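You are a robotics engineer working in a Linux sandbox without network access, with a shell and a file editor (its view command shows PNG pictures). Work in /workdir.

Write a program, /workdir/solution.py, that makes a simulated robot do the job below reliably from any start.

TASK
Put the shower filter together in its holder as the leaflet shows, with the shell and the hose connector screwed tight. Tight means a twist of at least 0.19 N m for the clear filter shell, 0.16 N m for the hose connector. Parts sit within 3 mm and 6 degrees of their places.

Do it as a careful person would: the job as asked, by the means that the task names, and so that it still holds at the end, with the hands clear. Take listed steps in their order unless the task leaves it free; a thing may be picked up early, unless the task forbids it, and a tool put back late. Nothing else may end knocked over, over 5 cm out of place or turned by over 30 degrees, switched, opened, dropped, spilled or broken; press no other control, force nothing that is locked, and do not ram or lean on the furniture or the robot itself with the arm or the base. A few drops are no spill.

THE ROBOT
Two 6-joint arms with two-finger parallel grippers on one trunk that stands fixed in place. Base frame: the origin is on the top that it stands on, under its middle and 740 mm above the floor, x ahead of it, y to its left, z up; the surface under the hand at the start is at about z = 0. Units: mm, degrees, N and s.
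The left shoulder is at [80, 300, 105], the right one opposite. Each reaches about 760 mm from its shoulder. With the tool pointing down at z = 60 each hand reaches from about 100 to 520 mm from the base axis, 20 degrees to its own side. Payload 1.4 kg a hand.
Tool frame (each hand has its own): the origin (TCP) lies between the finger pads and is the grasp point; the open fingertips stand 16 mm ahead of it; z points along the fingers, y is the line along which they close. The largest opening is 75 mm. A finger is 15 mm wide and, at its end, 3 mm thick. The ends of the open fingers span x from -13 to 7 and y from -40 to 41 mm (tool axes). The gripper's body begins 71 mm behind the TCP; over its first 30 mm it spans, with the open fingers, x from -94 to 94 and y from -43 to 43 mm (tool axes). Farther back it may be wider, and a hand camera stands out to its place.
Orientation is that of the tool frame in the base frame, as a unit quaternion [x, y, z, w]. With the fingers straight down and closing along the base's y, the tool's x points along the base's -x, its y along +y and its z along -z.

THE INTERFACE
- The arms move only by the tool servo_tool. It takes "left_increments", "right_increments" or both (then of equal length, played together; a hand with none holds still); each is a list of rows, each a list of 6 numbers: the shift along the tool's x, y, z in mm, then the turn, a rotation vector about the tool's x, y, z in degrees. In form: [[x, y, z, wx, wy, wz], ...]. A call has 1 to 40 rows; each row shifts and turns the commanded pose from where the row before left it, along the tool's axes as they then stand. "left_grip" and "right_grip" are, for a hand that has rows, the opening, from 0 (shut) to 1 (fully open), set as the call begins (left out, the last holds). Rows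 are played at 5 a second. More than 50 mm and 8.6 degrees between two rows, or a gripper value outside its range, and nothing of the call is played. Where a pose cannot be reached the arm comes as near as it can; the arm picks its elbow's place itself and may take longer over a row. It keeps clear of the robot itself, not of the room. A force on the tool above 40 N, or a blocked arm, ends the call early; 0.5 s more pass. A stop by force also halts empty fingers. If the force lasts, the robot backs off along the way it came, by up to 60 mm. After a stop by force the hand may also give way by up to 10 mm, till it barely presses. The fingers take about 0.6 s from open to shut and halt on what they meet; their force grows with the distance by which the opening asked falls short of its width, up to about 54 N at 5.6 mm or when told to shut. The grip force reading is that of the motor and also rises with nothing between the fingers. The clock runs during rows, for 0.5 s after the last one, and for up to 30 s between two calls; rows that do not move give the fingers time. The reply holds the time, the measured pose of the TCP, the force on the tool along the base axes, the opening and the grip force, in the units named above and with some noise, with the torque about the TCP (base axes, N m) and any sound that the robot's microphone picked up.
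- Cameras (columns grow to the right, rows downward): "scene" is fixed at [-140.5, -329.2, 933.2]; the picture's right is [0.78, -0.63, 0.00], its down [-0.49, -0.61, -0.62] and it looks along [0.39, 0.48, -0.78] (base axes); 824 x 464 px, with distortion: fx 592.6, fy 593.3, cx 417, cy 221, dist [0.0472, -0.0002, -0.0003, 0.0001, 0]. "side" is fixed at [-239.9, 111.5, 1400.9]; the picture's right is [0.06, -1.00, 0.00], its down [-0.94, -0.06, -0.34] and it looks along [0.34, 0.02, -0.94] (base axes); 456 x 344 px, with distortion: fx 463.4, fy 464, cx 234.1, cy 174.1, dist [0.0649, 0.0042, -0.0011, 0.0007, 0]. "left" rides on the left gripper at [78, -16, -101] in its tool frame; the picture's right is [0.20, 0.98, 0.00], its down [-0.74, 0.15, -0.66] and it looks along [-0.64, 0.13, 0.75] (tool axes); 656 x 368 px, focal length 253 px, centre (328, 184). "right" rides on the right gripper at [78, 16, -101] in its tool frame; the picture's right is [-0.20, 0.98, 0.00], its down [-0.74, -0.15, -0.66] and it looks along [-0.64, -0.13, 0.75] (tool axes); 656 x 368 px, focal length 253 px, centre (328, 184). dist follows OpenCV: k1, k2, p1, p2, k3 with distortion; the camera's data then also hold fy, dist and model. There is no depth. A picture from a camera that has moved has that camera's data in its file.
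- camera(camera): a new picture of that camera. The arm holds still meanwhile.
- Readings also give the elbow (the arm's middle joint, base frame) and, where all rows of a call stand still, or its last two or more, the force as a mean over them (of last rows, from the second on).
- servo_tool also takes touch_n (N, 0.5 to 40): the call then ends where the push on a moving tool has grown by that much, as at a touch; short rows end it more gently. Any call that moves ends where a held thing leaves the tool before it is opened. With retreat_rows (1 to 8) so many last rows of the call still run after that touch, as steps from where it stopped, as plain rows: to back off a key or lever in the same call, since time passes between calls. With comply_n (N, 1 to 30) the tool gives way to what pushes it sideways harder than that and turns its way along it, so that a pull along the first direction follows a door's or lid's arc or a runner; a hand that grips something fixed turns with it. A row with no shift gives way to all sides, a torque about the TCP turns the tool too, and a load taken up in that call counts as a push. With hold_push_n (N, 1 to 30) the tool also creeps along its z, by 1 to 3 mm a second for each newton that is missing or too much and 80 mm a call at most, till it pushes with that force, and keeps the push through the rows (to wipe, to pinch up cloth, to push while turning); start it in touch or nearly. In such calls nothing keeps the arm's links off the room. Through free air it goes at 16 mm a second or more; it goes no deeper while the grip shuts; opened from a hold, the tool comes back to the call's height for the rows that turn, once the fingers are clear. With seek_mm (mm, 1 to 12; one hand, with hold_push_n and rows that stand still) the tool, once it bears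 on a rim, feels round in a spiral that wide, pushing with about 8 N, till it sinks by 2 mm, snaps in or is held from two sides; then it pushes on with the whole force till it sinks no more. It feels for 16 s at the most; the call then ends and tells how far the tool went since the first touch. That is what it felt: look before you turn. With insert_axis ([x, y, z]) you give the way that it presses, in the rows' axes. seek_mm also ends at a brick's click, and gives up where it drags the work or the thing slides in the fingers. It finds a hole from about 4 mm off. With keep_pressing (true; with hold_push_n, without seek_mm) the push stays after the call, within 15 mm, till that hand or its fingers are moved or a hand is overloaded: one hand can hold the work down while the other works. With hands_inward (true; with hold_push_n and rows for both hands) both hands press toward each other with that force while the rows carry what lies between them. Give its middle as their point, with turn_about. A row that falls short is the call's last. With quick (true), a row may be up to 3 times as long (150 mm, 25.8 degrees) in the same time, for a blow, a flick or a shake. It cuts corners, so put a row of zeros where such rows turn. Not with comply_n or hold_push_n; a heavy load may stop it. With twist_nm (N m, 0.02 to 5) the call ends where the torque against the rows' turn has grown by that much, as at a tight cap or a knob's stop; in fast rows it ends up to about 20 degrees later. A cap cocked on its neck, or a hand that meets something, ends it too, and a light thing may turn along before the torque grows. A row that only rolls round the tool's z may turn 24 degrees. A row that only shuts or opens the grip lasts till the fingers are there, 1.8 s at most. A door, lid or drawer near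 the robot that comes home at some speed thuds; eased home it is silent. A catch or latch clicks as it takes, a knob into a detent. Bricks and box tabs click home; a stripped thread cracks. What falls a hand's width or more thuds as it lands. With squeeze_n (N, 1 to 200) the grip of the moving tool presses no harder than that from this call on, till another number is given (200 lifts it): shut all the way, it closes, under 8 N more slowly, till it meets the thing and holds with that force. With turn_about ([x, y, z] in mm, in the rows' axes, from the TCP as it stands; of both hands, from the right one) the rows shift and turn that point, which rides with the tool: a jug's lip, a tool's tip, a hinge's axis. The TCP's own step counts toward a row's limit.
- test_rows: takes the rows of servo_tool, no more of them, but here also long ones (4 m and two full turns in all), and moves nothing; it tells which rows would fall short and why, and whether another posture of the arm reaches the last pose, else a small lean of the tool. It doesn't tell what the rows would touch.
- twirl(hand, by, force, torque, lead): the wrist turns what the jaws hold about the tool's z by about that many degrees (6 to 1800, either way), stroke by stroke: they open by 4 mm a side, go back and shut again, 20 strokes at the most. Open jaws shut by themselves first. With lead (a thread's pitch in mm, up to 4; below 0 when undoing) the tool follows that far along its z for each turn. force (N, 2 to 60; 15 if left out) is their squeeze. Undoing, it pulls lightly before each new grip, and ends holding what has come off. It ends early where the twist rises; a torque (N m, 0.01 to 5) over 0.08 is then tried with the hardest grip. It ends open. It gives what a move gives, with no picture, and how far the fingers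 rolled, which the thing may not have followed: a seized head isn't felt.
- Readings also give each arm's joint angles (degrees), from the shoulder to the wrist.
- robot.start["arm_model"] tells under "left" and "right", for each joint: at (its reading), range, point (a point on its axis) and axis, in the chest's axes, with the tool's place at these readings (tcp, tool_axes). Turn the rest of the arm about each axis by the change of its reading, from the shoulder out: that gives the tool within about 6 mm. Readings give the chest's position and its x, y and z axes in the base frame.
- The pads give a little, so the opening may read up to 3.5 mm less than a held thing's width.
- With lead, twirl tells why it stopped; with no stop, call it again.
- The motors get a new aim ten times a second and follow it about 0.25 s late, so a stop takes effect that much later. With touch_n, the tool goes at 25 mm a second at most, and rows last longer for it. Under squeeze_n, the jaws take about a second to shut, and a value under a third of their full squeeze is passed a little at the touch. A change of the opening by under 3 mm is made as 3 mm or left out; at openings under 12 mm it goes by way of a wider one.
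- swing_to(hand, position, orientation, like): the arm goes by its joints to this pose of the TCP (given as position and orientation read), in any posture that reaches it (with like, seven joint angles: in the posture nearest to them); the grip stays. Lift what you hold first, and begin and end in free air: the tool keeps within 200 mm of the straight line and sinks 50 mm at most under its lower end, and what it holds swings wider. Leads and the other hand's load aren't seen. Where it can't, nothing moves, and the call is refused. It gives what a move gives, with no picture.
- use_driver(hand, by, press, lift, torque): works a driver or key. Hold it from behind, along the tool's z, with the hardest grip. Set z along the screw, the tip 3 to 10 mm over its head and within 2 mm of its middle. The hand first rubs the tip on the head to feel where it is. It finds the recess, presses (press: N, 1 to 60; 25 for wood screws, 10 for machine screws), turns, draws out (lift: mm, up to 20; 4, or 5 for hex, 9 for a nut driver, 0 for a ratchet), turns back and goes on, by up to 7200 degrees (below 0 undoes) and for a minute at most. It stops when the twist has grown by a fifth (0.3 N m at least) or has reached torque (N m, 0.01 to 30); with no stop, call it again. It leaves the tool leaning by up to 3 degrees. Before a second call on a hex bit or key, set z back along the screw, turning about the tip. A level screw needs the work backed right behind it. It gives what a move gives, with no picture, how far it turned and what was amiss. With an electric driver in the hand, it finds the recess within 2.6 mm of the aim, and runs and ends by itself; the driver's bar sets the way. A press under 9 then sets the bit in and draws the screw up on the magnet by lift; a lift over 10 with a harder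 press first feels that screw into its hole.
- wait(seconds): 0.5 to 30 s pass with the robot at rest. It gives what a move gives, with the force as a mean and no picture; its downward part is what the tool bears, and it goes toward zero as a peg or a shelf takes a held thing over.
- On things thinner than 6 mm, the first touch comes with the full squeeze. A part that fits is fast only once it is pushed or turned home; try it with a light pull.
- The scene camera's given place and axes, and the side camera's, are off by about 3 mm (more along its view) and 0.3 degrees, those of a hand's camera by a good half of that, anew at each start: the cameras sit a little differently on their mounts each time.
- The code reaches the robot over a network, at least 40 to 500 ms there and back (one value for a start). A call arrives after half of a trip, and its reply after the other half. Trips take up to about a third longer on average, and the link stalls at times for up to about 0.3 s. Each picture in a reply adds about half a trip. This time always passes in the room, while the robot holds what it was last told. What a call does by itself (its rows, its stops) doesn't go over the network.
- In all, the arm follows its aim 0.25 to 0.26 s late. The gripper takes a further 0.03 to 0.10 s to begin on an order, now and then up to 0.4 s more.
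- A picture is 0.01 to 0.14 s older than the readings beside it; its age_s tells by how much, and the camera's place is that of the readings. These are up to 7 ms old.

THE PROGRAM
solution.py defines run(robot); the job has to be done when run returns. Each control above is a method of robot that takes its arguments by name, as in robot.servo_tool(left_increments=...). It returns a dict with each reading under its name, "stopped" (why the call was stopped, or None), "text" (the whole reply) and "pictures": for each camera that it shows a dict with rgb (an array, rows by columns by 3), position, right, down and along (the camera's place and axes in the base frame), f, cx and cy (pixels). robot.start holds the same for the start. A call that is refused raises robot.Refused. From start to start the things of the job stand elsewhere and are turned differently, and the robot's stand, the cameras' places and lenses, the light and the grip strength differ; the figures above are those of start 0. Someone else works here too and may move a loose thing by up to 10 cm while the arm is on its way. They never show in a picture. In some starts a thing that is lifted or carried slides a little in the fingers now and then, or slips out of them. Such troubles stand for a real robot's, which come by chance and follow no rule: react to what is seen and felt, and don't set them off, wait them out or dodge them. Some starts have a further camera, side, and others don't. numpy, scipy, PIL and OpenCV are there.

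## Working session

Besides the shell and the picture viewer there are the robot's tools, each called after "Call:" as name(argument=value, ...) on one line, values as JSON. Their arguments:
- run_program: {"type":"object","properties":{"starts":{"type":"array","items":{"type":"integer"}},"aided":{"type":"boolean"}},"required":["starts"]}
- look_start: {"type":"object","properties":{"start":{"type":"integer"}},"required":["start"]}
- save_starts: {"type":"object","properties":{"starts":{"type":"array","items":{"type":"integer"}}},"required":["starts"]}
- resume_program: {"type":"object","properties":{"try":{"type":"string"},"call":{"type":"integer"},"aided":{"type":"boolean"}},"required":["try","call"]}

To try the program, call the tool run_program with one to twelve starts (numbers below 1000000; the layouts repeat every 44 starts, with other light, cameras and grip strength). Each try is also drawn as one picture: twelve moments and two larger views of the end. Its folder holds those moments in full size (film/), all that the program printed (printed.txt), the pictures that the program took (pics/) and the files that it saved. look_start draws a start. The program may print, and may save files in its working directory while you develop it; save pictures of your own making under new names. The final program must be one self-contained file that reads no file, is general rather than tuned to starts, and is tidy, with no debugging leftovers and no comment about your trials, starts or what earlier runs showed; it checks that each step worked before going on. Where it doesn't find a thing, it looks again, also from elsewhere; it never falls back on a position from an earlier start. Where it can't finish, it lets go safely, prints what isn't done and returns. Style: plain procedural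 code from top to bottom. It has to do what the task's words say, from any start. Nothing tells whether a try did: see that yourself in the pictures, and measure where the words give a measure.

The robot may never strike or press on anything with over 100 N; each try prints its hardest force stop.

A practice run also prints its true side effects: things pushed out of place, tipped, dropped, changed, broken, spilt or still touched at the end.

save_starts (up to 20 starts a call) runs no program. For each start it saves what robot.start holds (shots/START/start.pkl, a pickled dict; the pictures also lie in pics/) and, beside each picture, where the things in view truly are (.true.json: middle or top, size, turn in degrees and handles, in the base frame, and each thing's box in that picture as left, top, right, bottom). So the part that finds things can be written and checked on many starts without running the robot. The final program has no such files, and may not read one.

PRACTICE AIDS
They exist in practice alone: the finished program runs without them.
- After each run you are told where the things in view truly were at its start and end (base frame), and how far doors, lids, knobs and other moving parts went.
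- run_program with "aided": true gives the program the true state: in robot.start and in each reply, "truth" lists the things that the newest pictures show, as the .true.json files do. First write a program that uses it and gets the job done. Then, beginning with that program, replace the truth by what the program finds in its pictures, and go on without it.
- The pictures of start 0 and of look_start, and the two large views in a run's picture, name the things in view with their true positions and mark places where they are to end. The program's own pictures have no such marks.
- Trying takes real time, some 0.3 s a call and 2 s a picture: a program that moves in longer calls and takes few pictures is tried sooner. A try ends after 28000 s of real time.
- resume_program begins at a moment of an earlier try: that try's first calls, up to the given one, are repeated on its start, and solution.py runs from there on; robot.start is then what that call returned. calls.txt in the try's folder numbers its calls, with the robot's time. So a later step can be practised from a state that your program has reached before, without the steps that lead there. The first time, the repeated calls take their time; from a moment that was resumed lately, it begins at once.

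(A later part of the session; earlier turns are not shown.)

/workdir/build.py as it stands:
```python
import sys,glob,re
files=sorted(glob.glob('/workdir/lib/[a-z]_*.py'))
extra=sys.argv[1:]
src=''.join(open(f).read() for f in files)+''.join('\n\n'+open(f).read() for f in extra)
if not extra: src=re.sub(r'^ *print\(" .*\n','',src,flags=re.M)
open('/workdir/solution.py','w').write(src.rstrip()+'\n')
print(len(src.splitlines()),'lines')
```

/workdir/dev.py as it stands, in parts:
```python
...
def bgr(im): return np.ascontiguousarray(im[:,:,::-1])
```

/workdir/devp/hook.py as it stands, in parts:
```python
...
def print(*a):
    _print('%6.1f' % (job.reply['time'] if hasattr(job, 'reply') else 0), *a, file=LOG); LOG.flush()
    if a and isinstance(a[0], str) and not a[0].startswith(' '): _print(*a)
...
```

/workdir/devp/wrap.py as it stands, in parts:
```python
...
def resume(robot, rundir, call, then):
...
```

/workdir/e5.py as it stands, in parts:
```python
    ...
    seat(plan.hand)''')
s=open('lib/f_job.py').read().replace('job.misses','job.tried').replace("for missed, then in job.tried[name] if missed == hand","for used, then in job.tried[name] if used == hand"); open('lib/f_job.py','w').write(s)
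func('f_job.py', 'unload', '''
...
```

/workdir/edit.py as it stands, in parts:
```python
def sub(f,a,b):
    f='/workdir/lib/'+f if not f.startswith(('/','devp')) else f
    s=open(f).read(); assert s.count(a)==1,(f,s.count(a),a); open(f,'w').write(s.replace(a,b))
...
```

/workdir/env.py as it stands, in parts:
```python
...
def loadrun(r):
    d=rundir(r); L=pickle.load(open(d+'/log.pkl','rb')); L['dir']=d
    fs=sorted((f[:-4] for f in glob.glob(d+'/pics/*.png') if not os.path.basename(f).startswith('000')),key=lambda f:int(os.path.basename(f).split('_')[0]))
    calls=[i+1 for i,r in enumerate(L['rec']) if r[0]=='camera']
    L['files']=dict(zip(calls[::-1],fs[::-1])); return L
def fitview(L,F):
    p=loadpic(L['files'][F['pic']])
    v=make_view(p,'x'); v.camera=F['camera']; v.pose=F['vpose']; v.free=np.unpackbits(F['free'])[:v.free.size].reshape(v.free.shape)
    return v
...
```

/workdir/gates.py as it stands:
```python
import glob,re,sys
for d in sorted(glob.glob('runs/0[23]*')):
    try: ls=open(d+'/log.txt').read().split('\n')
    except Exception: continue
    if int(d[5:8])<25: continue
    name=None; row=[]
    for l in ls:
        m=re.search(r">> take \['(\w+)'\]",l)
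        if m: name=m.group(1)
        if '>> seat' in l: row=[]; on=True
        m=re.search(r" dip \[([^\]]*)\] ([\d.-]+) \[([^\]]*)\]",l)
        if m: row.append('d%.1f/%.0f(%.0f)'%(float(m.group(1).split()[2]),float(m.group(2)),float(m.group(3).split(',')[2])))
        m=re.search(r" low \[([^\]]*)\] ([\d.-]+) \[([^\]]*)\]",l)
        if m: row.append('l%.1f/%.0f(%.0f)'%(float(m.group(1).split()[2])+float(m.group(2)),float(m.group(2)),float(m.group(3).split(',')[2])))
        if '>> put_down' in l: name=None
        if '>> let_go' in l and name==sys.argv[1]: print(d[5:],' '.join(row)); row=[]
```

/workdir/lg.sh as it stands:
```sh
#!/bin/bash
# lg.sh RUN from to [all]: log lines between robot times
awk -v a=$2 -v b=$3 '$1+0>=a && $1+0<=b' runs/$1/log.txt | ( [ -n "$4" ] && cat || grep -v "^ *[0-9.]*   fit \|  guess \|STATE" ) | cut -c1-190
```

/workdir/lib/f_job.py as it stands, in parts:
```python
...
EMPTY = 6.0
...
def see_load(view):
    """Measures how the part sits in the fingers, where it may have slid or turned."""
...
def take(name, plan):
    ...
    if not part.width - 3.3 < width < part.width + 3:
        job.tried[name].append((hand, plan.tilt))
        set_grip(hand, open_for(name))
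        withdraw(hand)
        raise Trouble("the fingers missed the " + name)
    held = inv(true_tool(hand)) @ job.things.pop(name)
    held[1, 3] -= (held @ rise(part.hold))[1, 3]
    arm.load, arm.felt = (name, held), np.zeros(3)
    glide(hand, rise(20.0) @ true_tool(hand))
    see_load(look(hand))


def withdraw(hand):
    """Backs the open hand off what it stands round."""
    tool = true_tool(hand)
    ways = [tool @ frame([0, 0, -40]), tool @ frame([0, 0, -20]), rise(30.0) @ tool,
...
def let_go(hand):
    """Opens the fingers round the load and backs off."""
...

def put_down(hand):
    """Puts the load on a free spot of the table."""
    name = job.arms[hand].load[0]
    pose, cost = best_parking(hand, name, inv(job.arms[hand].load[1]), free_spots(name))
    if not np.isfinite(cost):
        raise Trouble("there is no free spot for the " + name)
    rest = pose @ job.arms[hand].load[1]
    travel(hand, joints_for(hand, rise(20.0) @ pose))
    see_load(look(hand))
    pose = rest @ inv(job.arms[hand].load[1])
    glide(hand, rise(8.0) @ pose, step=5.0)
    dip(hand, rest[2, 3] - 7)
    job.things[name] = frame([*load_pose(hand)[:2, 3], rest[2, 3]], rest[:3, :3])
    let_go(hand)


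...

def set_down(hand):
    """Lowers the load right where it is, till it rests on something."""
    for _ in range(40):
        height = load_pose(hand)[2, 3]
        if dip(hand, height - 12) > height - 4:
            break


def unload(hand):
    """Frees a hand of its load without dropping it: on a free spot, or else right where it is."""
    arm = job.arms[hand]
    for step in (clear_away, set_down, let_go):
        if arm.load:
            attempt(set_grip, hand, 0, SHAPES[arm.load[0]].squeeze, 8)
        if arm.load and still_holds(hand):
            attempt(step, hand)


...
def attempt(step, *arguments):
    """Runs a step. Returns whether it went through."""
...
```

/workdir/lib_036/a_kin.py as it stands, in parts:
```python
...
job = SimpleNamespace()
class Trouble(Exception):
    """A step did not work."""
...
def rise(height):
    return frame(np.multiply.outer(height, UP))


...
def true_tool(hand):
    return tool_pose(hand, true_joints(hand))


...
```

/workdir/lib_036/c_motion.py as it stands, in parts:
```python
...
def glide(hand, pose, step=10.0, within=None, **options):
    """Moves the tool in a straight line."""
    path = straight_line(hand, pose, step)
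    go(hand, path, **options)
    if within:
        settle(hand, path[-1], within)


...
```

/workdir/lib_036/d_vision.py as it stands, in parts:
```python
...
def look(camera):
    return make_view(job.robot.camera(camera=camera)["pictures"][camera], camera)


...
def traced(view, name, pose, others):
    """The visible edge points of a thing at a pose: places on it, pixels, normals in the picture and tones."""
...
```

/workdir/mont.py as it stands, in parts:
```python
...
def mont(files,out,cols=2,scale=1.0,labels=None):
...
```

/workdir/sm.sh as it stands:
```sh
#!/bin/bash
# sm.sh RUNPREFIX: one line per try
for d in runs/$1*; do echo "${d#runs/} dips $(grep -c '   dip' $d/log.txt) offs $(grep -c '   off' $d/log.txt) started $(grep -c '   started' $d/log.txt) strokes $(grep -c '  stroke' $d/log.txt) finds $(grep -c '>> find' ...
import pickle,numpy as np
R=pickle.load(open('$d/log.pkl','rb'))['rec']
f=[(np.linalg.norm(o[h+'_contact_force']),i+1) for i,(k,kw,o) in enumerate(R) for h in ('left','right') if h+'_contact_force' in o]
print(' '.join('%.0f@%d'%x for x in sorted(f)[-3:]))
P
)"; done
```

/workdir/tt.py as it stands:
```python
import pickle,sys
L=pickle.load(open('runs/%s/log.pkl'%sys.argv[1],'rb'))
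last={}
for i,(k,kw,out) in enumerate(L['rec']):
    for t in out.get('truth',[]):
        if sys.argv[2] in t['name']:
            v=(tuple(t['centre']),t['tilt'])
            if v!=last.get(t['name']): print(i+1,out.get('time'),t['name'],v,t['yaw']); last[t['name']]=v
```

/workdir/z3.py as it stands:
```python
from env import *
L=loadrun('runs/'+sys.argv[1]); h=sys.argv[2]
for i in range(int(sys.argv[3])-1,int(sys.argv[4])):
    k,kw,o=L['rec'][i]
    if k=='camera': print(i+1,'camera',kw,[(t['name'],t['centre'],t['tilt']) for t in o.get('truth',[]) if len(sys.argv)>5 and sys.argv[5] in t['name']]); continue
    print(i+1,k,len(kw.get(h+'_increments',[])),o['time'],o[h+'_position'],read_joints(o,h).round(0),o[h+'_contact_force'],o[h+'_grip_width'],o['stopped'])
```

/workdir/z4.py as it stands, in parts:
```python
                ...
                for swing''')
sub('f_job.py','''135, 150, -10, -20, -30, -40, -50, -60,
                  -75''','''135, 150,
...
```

```bash
cd /workdir; python3 gates.py core | grep ^039; python3 gates.py sleeve | grep ^039 | cut -c1-200; grep -h "felt" runs/039*/log.txt; ./sm.sh 039; n=$(grep -n "cannot be made" runs/039_start500024/log.txt | cut -d: -f1); sed -n "$((n-22)),$((n+45))p" runs/039_start500024/log.txt | grep -v guess | cut -c1-190
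```

```text
039_start500017 d74.0/70(4) d73.9/66(6) d87.2/87(-1) d72.9/70(1) d67.8/66(0) l58.6/59(1) l54.3/50(6)
039_start500024 d73.1/70(1) d68.0/66(-0) l58.7/59(1) l54.6/50(7)
039_start500025 d71.5/70(0) d65.4/66(-1) l56.5/58(0) l53.2/50(6)
039_start500026 d68.8/70(-0) l58.3/59(1) l53.3/50(3)
039_start500027 d71.6/70(0) d66.1/66(-1) l56.7/58(1) l53.1/50(7)
039_start500028 d71.0/70(-0) l61.2/60(1) l54.6/50(4)
039_start500029 d70.6/70(-0) l57.8/60(0) l54.6/50(6)
039_start500030 d71.7/70(0) d65.9/66(-0) l59.8/58(1) l55.0/50(8)
039_start500031 d67.8/70(0) l58.7/59(1) l53.4/50(8)
039_start500032 d71.2/70(-0) d66.8/66(0) l58.0/58(1) l52.7/50(6)
039_start500033 d69.2/70(-1) l59.1/60(1) l53.8/50(2)
039_start500034 d70.8/70(-0) l61.4/60(1) l56.8/50(7)
039_start500017 d123.0/122(-0) l106.5/105(1) l88.1/88(1) l69.0/70(1) d56.1/52(3) l55.5/50(4)
039_start500024 d126.6/122(0) d122.0/118(0) l100.8/105(1) l83.3/87(1) l66.6/70(1) d57.3/52(1) l56.2/50(7)
039_start500025 d123.1/122(-1) d118.6/118(0) l92.7/94(1) l68.7/70(1) d53.5/52(-0) l51.4/50(2)
039_start500026 d122.6/122(-1) l106.0/105(1) l88.0/88(1) l71.1/70(1) d53.9/52(2) l53.7/50(3)
039_start500027 d122.3/122(-1) l103.8/105(1) l86.5/87(1) l69.1/70(1) d57.7/52(3) l57.2/50(4)
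039_start500028 d123.8/122(-1) d118.5/118(-0) l92.9/94(1) l69.6/70(1) d53.0/52(0) l53.6/50(4)
039_start500029 d120.5/122(-1) l102.7/104(1) l86.4/87(1) l70.3/70(1) d51.3/52(-0) l52.4/50(2)
039_start500030 d123.8/122(-1) d119.4/118(-0) l93.1/95(1) l68.3/70(1) d54.2/52(0) l53.8/50(3)
039_start500031 d122.6/122(-1) l103.5/105(1) l85.9/88(1) l68.8/70(1) d56.4/52(3) l56.3/50(5)
039_start500032 d122.8/122(-0) l105.7/105(1) l87.6/88(1) l69.0/70(1) d52.9/52(0) l53.1/50(1)
039_start500033 d124.5/122(-0) d119.7/118(-1) l95.4/95(1) l70.1/70(1) d54.1/52(1) l53.9/50(3)
039_start500034 d128.5/122(2) d128.2/118(3) d139.9/139(1) d125.1/122(-0) d120.7/118(-0) l101.8/104(1) l85.4/87(1) l67.6/70(1) d55.1/52(1) l54.2/50(3)
 272.7    felt [-2.5 -1.1  3.5]
 318.5    felt [-0.8 -1.   1.3]
039_start500017 dips 15 offs 22 started 2 strokes 21 finds 0 takes 6 sounds 0 settle 4.0 5.3  Fmax 11@288 11@286 11@277
039_start500024 dips 13 offs 19 started 2 strokes 22 finds 0 takes 6 sounds 0 settle 4.7 6.8  Fmax 7@287 8@232 8@155
039_start500025 dips 13 offs 19 started 2 strokes 18 finds 0 takes 6 sounds 0 settle 3.2 3.3  Fmax 5@100 7@190 7@315
039_start500026 dips 10 offs 22 started 2 strokes 19 finds 0 takes 6 sounds 0 settle 5.1 5.3  Fmax 6@142 7@256 8@355
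039_start500027 dips 13 offs 21 started 2 strokes 19 finds 0 takes 7 sounds 0 settle 3.0 3.6  Fmax 7@71 7@334 7@105
039_start500028 dips 12 offs 20 started 2 strokes 19 finds 2 takes 7 sounds 0 settle 2.9 4.2  Fmax 7@275 7@283 8@236
039_start500029 dips 11 offs 21 started 2 strokes 21 finds 0 takes 6 sounds 0 settle 6.2 7.8  Fmax 8@285 8@287 9@288
039_start500030 dips 12 offs 20 started 2 strokes 23 finds 0 takes 6 sounds 0 settle 4.2 7.1  Fmax 9@309 10@302 10@303
039_start500031 dips 10 offs 22 started 2 strokes 20 finds 1 takes 6 sounds 0 settle 3.4 4.4  Fmax 8@240 8@364 9@141
039_start500032 dips 12 offs 19 started 2 strokes 20 finds 3 takes 10 sounds 1 settle 3.6 6.1  Fmax 7@315 7@160 7@240
039_start500033 dips 11 offs 22 started 2 strokes 19 finds 0 takes 6 sounds 0 settle 2.6 2.7  Fmax 6@265 7@181 8@218
039_start500034 dips 14 offs 19 started 2 strokes 20 finds 0 takes 6 sounds 0 settle 3.6 4.0  Fmax 6@211 7@200 8@100
 422.1   detect shell pic 162 ['left'] 0.58 (array([400., 260.,  29.]), array([-0.9, -0.5,  0. ])) [([389.0, 248.0, 29.0], 90)]
 422.1   fit 161 pic 162 left fit_on_table shell sup 0.34 214 [-0.1 -0.2  1.4  0.2 -0.2  0. ] at [444.1 276.6  26.5]
 422.1   fit 162 pic 162 left fit_on_table shell sup 0.07 237 [ 4.3  0.9  1.   0.1 -0.2  0. ] at [386.2 259.3   1. ]
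 422.1   fit 163 pic 162 left fit_on_table shell sup 0.34 214 [ 2.4  7.5  4.2  6.5 -0.2  0. ] at [444.1 276.6  26.7]
 422.1   fit 164 pic 162 left fit_on_table shell sup 0.29 163 [0.9 5.9 2.  6.5 0.1 0. ] at [362.9 241.5  28.2]
 422.1  plan shell left -40 False 50 lying
 422.1   >> take ['shell'] call 162
 430.2    settle 2.3
 432.5   fit 165 pic 166 left fit_on_table shell sup 0.39 227 [ 2.3 -0.   1.  -0.2  0.1  0. ] at [443.3 276.2  28.8]
 432.5   fit 166 pic 166 left fit_on_table shell sup 0.39 227 [ 2.3 -0.   1.  -0.2  0.1  0. ] at [443.3 276.2  28.8]
 432.5    see_part shell -0.26 0.39
 436.6    settle 2.2
 443.2   fit 167 pic 172 left fit_on_table shell sup 0.44 131 [-0.1  0.4  0.1  0.3  0.1 -0. ] at [443.1 276.5  28.8]
 443.2   fit 168 pic 172 left fit_on_table shell sup 0.44 131 [-0.1  0.4  0.1  0.3  0.1 -0. ] at [443.1 276.5  28.8]
 443.2    see_part shell -0.34 0.44
 445.6    settle 1.6
 457.2   fit 169 pic 179 left see_load shell sup 0.07 94 [ 2.   0.2  0.5 -0.1  5.4  0. ] at [447.7 275.6  57.2]
 457.2   fit 170 pic 179 left see_load shell sup 0.12 180 [ 16.9   0.9   9.4  -0.1 -26.3   0. ] at [439.  272.8  71.9]
 457.2 Trouble: the shell cannot be made out in the fingers
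 457.2   >> recover [] call 179
 460.6   >> put_down ['left'] call 180
 472.8   fit 171 pic 183 left see_load shell sup 0.06 99 [ 1.5 -0.7  0.3  0.3  3.8 -0. ] at [301.8 256.2  15.4]
 472.8   fit 172 pic 183 left see_load shell sup 0.11 184 [ 15.3  -0.1  12.4   0.2 -26.6   0. ] at [301.9 269.6  28. ]
 478.9    dip [302.3 252.7   8.7] -7.0 [-0.03, -0.86, 3.74]
 478.9   >> let_go ['left'] call 185
 495.9   fit 173 pic 190 right sight_holder holder sup 0.42 237 [-1.1  1.5 -0.8  0.4  0.4  0.4] at [314.5  -4.8  -0.8]
 495.9   >> review_stack [] call 190
 495.9   fit 174 pic 190 right see_seated sleeve sup 0.48 87 [ 0.9 -0.2 -2.3 -0.1  0.1 -0. ] at [316.8  -6.2  52.7]
 495.9    review sleeve 0.48 0.81 -2.2650154944109815
 495.9   STATE 190 ('shell',)
 495.9   >> inspect ['shell', 'left'] call 190
 506.8   fit 175 pic 193 left fit_on_table connector sup 0.24 31 [-0.3 -7.9  1.5  0.  -0.  -0. ] at [ 418.6 -173.3   -0.2]
 506.8   fit 176 pic 193 left fit_on_table connector sup 0.26 28 [-3.7  2.6 -0.9  0.  -0.  -0. ] at [ 422.3 -180.9   -2.6]
 506.8    see_part connector 0.13 0.26
 506.8   detect shell pic 193 ['left'] 0.41 (array([376., 134.,  29.]), array([-0.7,  0.7,  0. ])) [([353.0, 140.0, 51.0], 0)]
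 506.8   fit 177 pic 193 left fit_on_table shell sup 0.03 205 [ 5.8 -4.3  0.6  0.   0.   0. ] at [337.5 286.6   0.6]
 506.8   fit 178 pic 193 left fit_on_table shell sup 0.38 120 [ 8.2 -6.2 -0.6  0.2 -0.   0. ] at [362.5 148.1  -0.6]
 506.8   fit 179 pic 193 left fit_on_table shell sup 0.10 187 [ 1.  -7.5 10.5 -6.1  0.1  0. ] at [413.5 113.   28.1]
 506.8   fit 180 pic 193 left fit_on_table shell sup 0.14 95 [ 0.1  0.8  5.2  1.   0.  -0. ] at [357.5 158.4  29. ]
 510.2   fit 181 pic 195 left fit_on_table connector sup 0.48 134 [-0.1  0.1  0.5  0.1  0.   0. ] at [ 422.4 -181.5   -1.2]
 510.2   fit 182 pic 195 left fit_on_table connector sup 0.48 134 [-3.3  1.5  0.2  0.1 -0.   0. ] at [ 422.7 -182.    -1.5]
 510.2    see_part connector 0.71 0.48
 510.2   detect shell pic 195 ['left'] 0.47 (array([363., 148.,  50.]), array([0., 0., 1.])) [([353.0, 140.0, 51.0], 0)]
 510.2   fit 183 pic 195 left fit_on_table shell sup 0.42 240 [ 2.7 -1.3 -0.8  0.2 -0.1  0. ] at [365.2 146.8  -1.4]
 510.2   fit 184 pic 195 left fit_on_table shell sup 0.41 240 [ 2.2 -1.  -1.4  0.3 -0.2 -0. ] at [365.2 146.8  -1.4]
 510.2   fit 185 pic 195 left fit_on_table shell sup 0.06 219 [ 0.8  0.4  4.5 -5.3  0.1  0. ] at [428.  103.1  28.3]
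 510.2   fit 186 pic 195 left fit_on_table shell sup 0.10 164 [ 2.3 -1.4 -7.3 -0.   0.1  0. ] at [354.  175.8  26.8]
 510.2  plan shell left 25 True 6 upright
 510.2   >> take ['shell'] call 195
 514.0    settle 2.5
 518.5   fit 187 pic 199 left fit_on_table shell sup 0.11 219 [ 4.4 -1.2  2.7 -0.   0.  -0. ] at [350.7 149.9   1.2]
 518.5   fit 188 pic 199 left fit_on_table shell sup 0.40 219 [-0.8 -0.1 -0.3  0.1  0.2 -0. ] at [364.5 147.1  -1.7]
 518.5    see_part shell 0.45 0.4
 520.9    settle 2.5
 528.2   fit 189 pic 204 left fit_on_table shell sup 0.17 180 [ 2.  -1.6  1.8 -0.3 -0.3 -0. ] at [354.4 148.7   0.1]
 528.2   fit 190 pic 204 left fit_on_table shell sup 0.35 203 [-0.   0.1  0.4 -0.1  0.  -0. ] at [364.5 147.2  -1.3]
```

```bash
cd /workdir && python3 - <<'E'
from env import *
L=loadrun('039_start500024')
ims=[]
for k in (162,166,172,179,183,193):
    Fs=[F for F in L['fits'] if F['pic']==k and F['name']=='shell']
    v=fitview(L,Fs[0]); im=bgr(v.rgb)
    for F,col in ((Fs[0],(0,0,255)),):
        for p in traced(v,F['name'],F['pose'],F['others'])[1]: cv2.circle(im,(int(round(p[0])),int(round(p[1]))),1,col,-1)
    ims.append(im)
mont(ims,'v/a.png',2,labels=[str(k) for k in (162,166,172,179,183,193)])
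E
python3 tt.py 039_start500024 shell | head -20; python3 z3.py 039_start500024 left 172 190 | cut -c1-200
```

```text
1 4.5 clear filter shell ((389.0, 248.0, 29.0), 90) 23.0
178 457.2 clear filter shell ((392.0, 246.0, 29.0), 90) -67.0
181 469.7 clear filter shell ((317.0, 244.0, 148.0), 21) 77.0
182 472.8 clear filter shell ((293.0, 223.0, 69.0), 6) 75.0
184 476.2 clear filter shell ((295.0, 230.0, 64.0), 20) 74.0
185 478.9 clear filter shell ((299.0, 231.0, 68.0), 22) 76.0
186 480.8 clear filter shell ((298.0, 207.0, 51.0), 0) 77.0
192 506.8 clear filter shell ((353.0, 140.0, 51.0), 0) 78.0
207 535.8 clear filter shell ((354.0, 141.0, 51.0), 0) 78.0
208 537.8 clear filter shell ((352.0, 142.0, 67.0), 1) 78.0
210 544.4 clear filter shell ((300.0, -9.0, 220.0), 1) 68.0
212 547.9 clear filter shell ((299.0, -7.0, 185.0), 1) 68.0
213 550.2 clear filter shell ((302.0, -8.0, 186.0), 1) 68.0
214 552.5 clear filter shell ((300.0, -8.0, 185.0), 1) 68.0
216 556.1 clear filter shell ((302.0, -10.0, 173.0), 1) 68.0
217 558.8 clear filter shell ((302.0, -10.0, 171.0), 2) 68.0
218 561.3 clear filter shell ((301.0, -9.0, 152.0), 1) 68.0
219 563.5 clear filter shell ((301.0, -9.0, 135.0), 1) 68.0
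220 565.8 clear filter shell ((301.0, -8.0, 118.0), 1) 69.0
222 569.0 clear filter shell ((302.0, -10.0, 118.0), 0) 69.0
172 camera {'camera': 'left'} []
173 servo_tool 4 445.6 [377.8, 242.8, 33.0] [-23.  -7.  54. -87.  33.  33.] [0.9, 0.4, 0.2] 74.8 None
174 servo_tool 7 447.9 [378.9, 243.7, 33.6] [-23.  -7.  54. -87.  33.  33.] [0.2, 0.5, -1.4] 74.8 None
175 servo_tool 7 450.1 [374.6, 245.3, 31.1] [-23.  -8.  54. -85.  33.  33.] [0.6, 0.5, -0.8] 74.8 None
176 servo_tool 7 452.4 [376.5, 244.8, 32.7] [-23.  -8.  54. -86.  33.  33.] [-0.4, 0.5, -0.4] 74.8 None
177 servo_tool 7 454.6 [376.6, 244.4, 32.4] [-23.  -7.  54. -86.  33.  33.] [0.9, 0.6, 0.1] 58.0 None
178 servo_tool 6 457.2 [380.7, 244.2, 57.8] [-23. -11.  51. -81.  33.  33.] [0.3, -1.2, -1.1] 48.0 None
179 camera {'camera': 'left'} []
180 servo_tool 8 460.6 [380.6, 244.7, 57.7] [-23. -11.  51. -81.  33.  33.] [-0.3, 1.0, -0.3] 47.9 None
181 servo_tool 40 469.7 [315.0, 269.3, 164.3] [ 20.  -2.  17. -12. -29.  61.] [0.1, 0.2, 0.0] 47.3 None
182 servo_tool 11 472.8 [292.3, 250.8, 82.1] [ 20.   8.  32. -21. -34.  61.] [0.6, 0.3, 0.2] 47.3 None
183 camera {'camera': 'left'} []
184 servo_tool 9 476.2 [294.6, 260.5, 64.5] [ 28.  33.  28. -11. -50.  34.] [-0.8, -0.7, -0.5] 47.3 None
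185 servo_tool 9 478.9 [297.2, 260.8, 66.5] [ 28.  35.  27.  -9. -52.  33.] [-1.6, -0.1, 3.0] 47.3 None
186 servo_tool 5 480.8 [297.0, 260.7, 68.1] [ 28.  35.  27.  -9. -52.  33.] [-0.1, 0.5, 0.3] 75.0 None
187 servo_tool 7 483.0 [297.9, 261.2, 93.0] [ 28.  31.  26.  -4. -52.  33.] [0.0, 0.0, 0.2] 75.0 None
188 servo_tool 29 489.8 [219.3, 457.9, 316.1] [ 44. -24.  -7. -12.   1.  -1.] [-0.2, -0.1, -1.6] 75.0 None
189 servo_tool 0 495.9 [219.1, 458.2, 316.6] [ 44. -24.  -7. -12.   1.  -1.] [-0.8, -0.8, -1.7] 75.0 None
190 camera {'camera': 'right'} []
```

View /workdir/v/a.png

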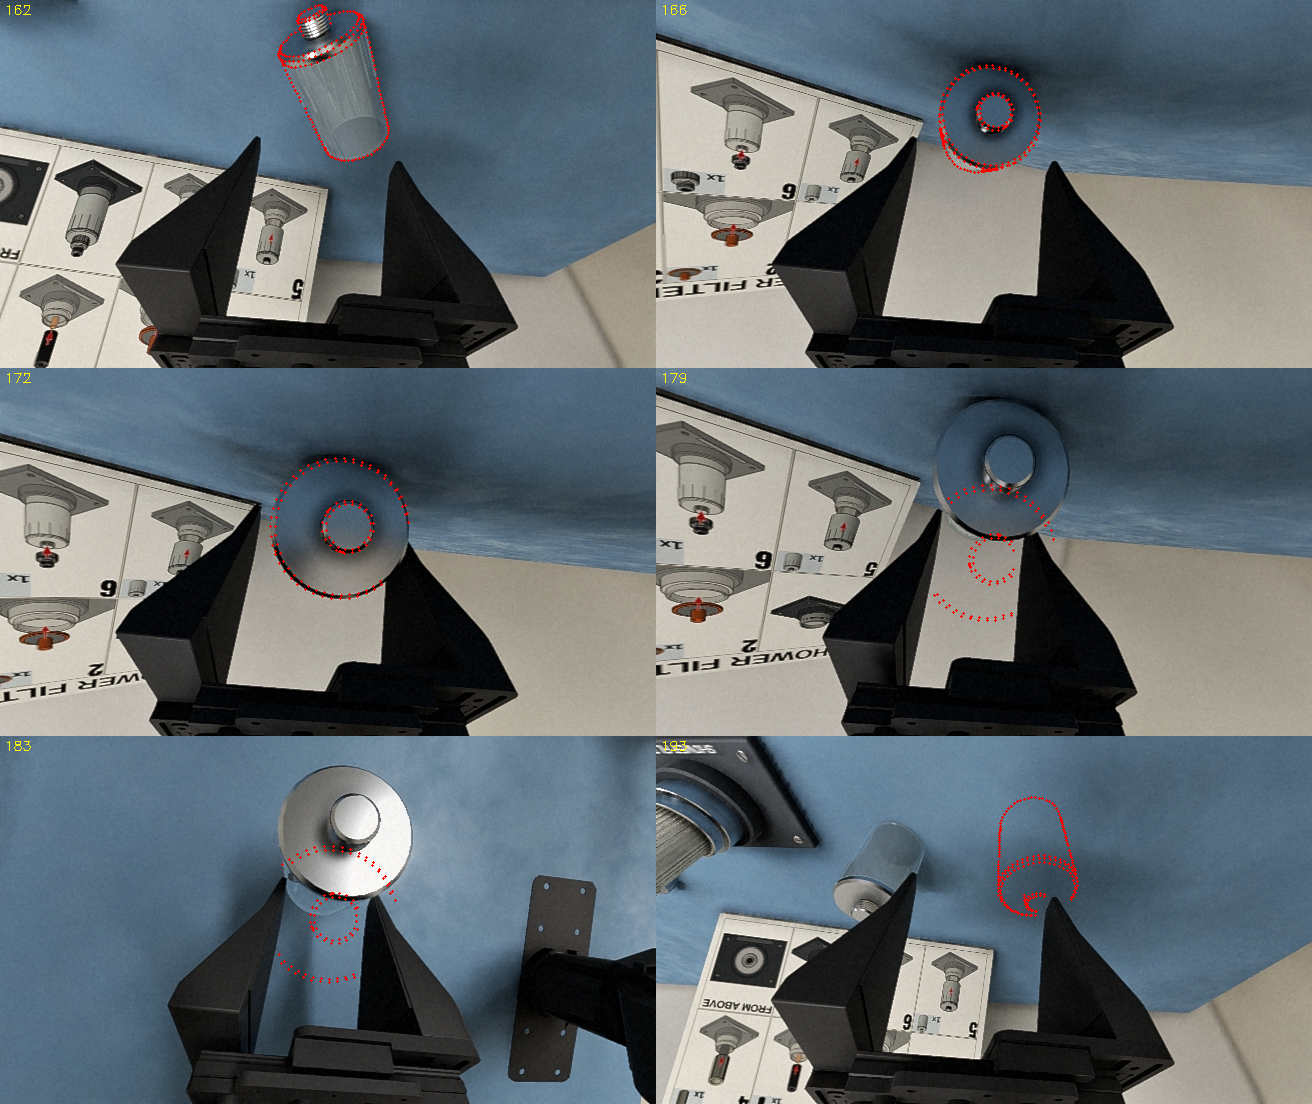

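```bash
cd /workdir && python3 - <<'E'
from edit import *
sub('f_job.py','''    glide(hand, rise(20.0) @ true_tool(hand))
    see_load(look(hand))
''','''    glide(hand, rise(20.0) @ true_tool(hand))
    if EMPTY < arm.opening < width - 5:
        set_down(hand)
        let_go(hand)
        raise Trouble("the %s has slid to the fingertips" % name)
    see_load(look(hand))
''')
s=open('lib/f_job.py').read()
i=s.index('def set_down(hand):'); j=s.index('def unload(hand):')
blk=s[i:j]; s=s[:i]+s[j:]
k=s.index('def put_down(hand):'); s=s[:k]+blk+s[k:]
open('lib/f_job.py','w').write(s)
E
grep "STATE" runs/039_start500024/log.txt | head -12; cat > devp/x4.py <<'E'
def run(robot):
    def then():
        for _ in range(3):
            if 'shell' in job.seated: break
            if not attempt(fetch, 'shell'): attempt(recover)
        print('seated', job.seated)
    resume(robot, '039_start500024', CALL, then)
E
c=$(grep "STATE.*shell" runs/039_start500024/log.txt | head -1 | awk '{print $3}'); echo "CALL = $c" >> devp/x4.py; echo $c; python3 build.py devp/hook.py devp/wrap.py devp/x4.py
```

```text
 140.9   STATE 38 ('strainer',)
 162.4   STATE 50 ('right',)
 232.5   STATE 81 ('core',)
 267.8   STATE 96 ('left',)
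 312.4   STATE 116 ('sleeve',)
 345.8   STATE 130 ('right',)
 410.5   STATE 159 ('shell',)
 495.9   STATE 190 ('shell',)
 537.8   STATE 209 ('left',)
 596.1   STATE 234 ('shell',)
 876.3   STATE 340 ('connector',)
 916.5   STATE 358 ('right',)
159
2061 lines
```

Call:
resume_program(try="039_start500024", call=159, aided=true)

```text
start 500024: the program ran to its end; ended at 578 s after 60 calls; force stops 0; side effects: none; picture: runs/040_start500024/film.png
truly, at the start (base frame, mm): filter strainer middle [295.0, -396.0, 14.0], turned -29.0 degrees; carbon core middle [374.0, 81.0, 38.0], turned 138.0 degrees; pleated sleeve middle [204.0, -239.0, 38.0], turned -4.0 degrees; clear filter shell middle [389.0, 248.0, 29.0], turned 23.0 degrees; hose connector middle [408.0, -192.0, 18.0], turned 169.0 degrees; leaflet middle [606.0, 23.0, 133.0], turned -100.0 degrees
truly, at the end (base frame, mm): filter strainer middle [303.0, -9.0, 64.0], turned 45.0 degrees; carbon core middle [302.0, -10.0, 93.0], turned 118.0 degrees; pleated sleeve middle [303.0, -10.0, 93.0], turned 58.0 degrees; clear filter shell middle [364.0, 286.0, 51.0], turned 102.0 degrees; hose connector middle [408.0, -192.0, 18.0], turned 169.0 degrees; leaflet middle [608.0, 22.0, 133.0], turned -100.0 degrees
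Trouble: the shell has slid to the fingertips
Trouble: the fingers missed the shell
seated ['strainer', 'core', 'sleeve']
```

```bash
cd /workdir && python3 build.py && wc -l solution.py && awk 'length>120' solution.py | wc -l && ls runs | tail -20 && ./lg.sh 040_start500024 300 700 | head -120
```

```text
1938 lines
1938 solution.py
0
037_start500018
037_start500019
037_start500020
037_start500021
037_start500022
037_start500023
038_start500017
039_start500017
039_start500024
039_start500025
039_start500026
039_start500027
039_start500028
039_start500029
039_start500030
039_start500031
039_start500032
039_start500033
039_start500034
040_start500024
 410.9   >> inspect ['shell', 'left'] call 0
 421.7    see_part connector 0.0 0.0
 421.7   detect shell pic 3 ['left'] 0.58 (array([400., 259.,  29.]), array([-0.9, -0.5,  0. ])) [([389.0, 248.0, 29.0], 90)]
 421.7  plan shell left -40 False 50 lying
 421.7   >> take ['shell'] call 3
 429.6    settle 1.5
 429.6    see_part shell -0.27 0.37
 432.0    settle 1.9
 434.7    see_part shell -0.35 0.45
 437.0    settle 1.2
 446.9    dip [450.7 278.   56.1] 43.34909496002256 [-4.13, 0.14, 6.08]
 446.9   >> let_go ['left'] call 14
 451.2 Trouble: the shell has slid to the fingertips
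 451.2   >> recover [] call 16
 463.4   >> review_stack [] call 19
 463.4    review sleeve 0.45 0.81 -2.8600532975828656
 463.4   >> inspect ['shell', 'left'] call 19
 474.9    see_part connector 0.0 0.0
 474.9   detect shell pic 22 ['left'] 0.62 (array([414., 263.,  29.]), array([0.9, 0.5, 0. ])) [([397.0, 248.0, 29.0], 90)]
 474.9  plan shell left -40 False 50 lying
 474.9   >> take ['shell'] call 22
 481.1    settle 1.0
 481.1    see_part shell -0.46 0.09
 481.1   detect shell pic 24 ['left'] 0.00 None [([510.0, 220.0, 44.0], 123)]
 485.2    settle 1.5
 487.8    see_part shell -0.15 0.06
 487.8   detect shell pic 28 ['left'] 0.00 None [([510.0, 220.0, 44.0], 123)]
 487.8    settle 2.6
 497.7 Trouble: the fingers missed the shell
 497.7   >> recover [] call 32
 510.0   >> review_stack [] call 35
 510.0    review sleeve 0.45 0.81 -3.022265605191471
 510.0   >> inspect ['shell', 'left'] call 35
 521.6    see_part connector 0.0 0.0
 521.6   detect shell pic 38 ['left'] 0.00 None [([510.0, 220.0, 44.0], 123)]
 526.5    see_part connector 0.0 0.0
 526.5   detect shell pic 40 ['left'] 0.42 (array([526., 239.,  29.]), array([-1. , -0.2,  0. ])) [([510.0, 220.0, 44.0], 123)]
 530.9    see_part connector 0.0 0.0
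 530.9   detect shell pic 42 ['left'] 0.47 (array([523., 236.,  29.]), array([-1. ,  0.1,  0. ])) [([510.0, 220.0, 44.0], 123)]
 530.9  plan shell left -60 False 60 lying
 530.9   >> take ['shell'] call 42
 536.7    settle 1.8
 536.7    see_part shell 0.04 0.17
 536.7   detect shell pic 44 ['left'] 0.00 None [([510.0, 220.0, 44.0], 123)]
 539.3    settle 1.1
 542.2    see_part shell -0.12 0.09
 542.2   detect shell pic 47 ['left'] 0.00 None [([511.0, 221.0, 44.0], 123)]
 542.2    settle 1.8
 554.2   >> put_down ['left'] call 53
 573.1    dip [367.6 260.7  22.7] -7.0 [-0.48, -1.64, 4.79]
 573.1   >> let_go ['left'] call 58
 577.3 seated ['strainer', 'core', 'sleeve']
```

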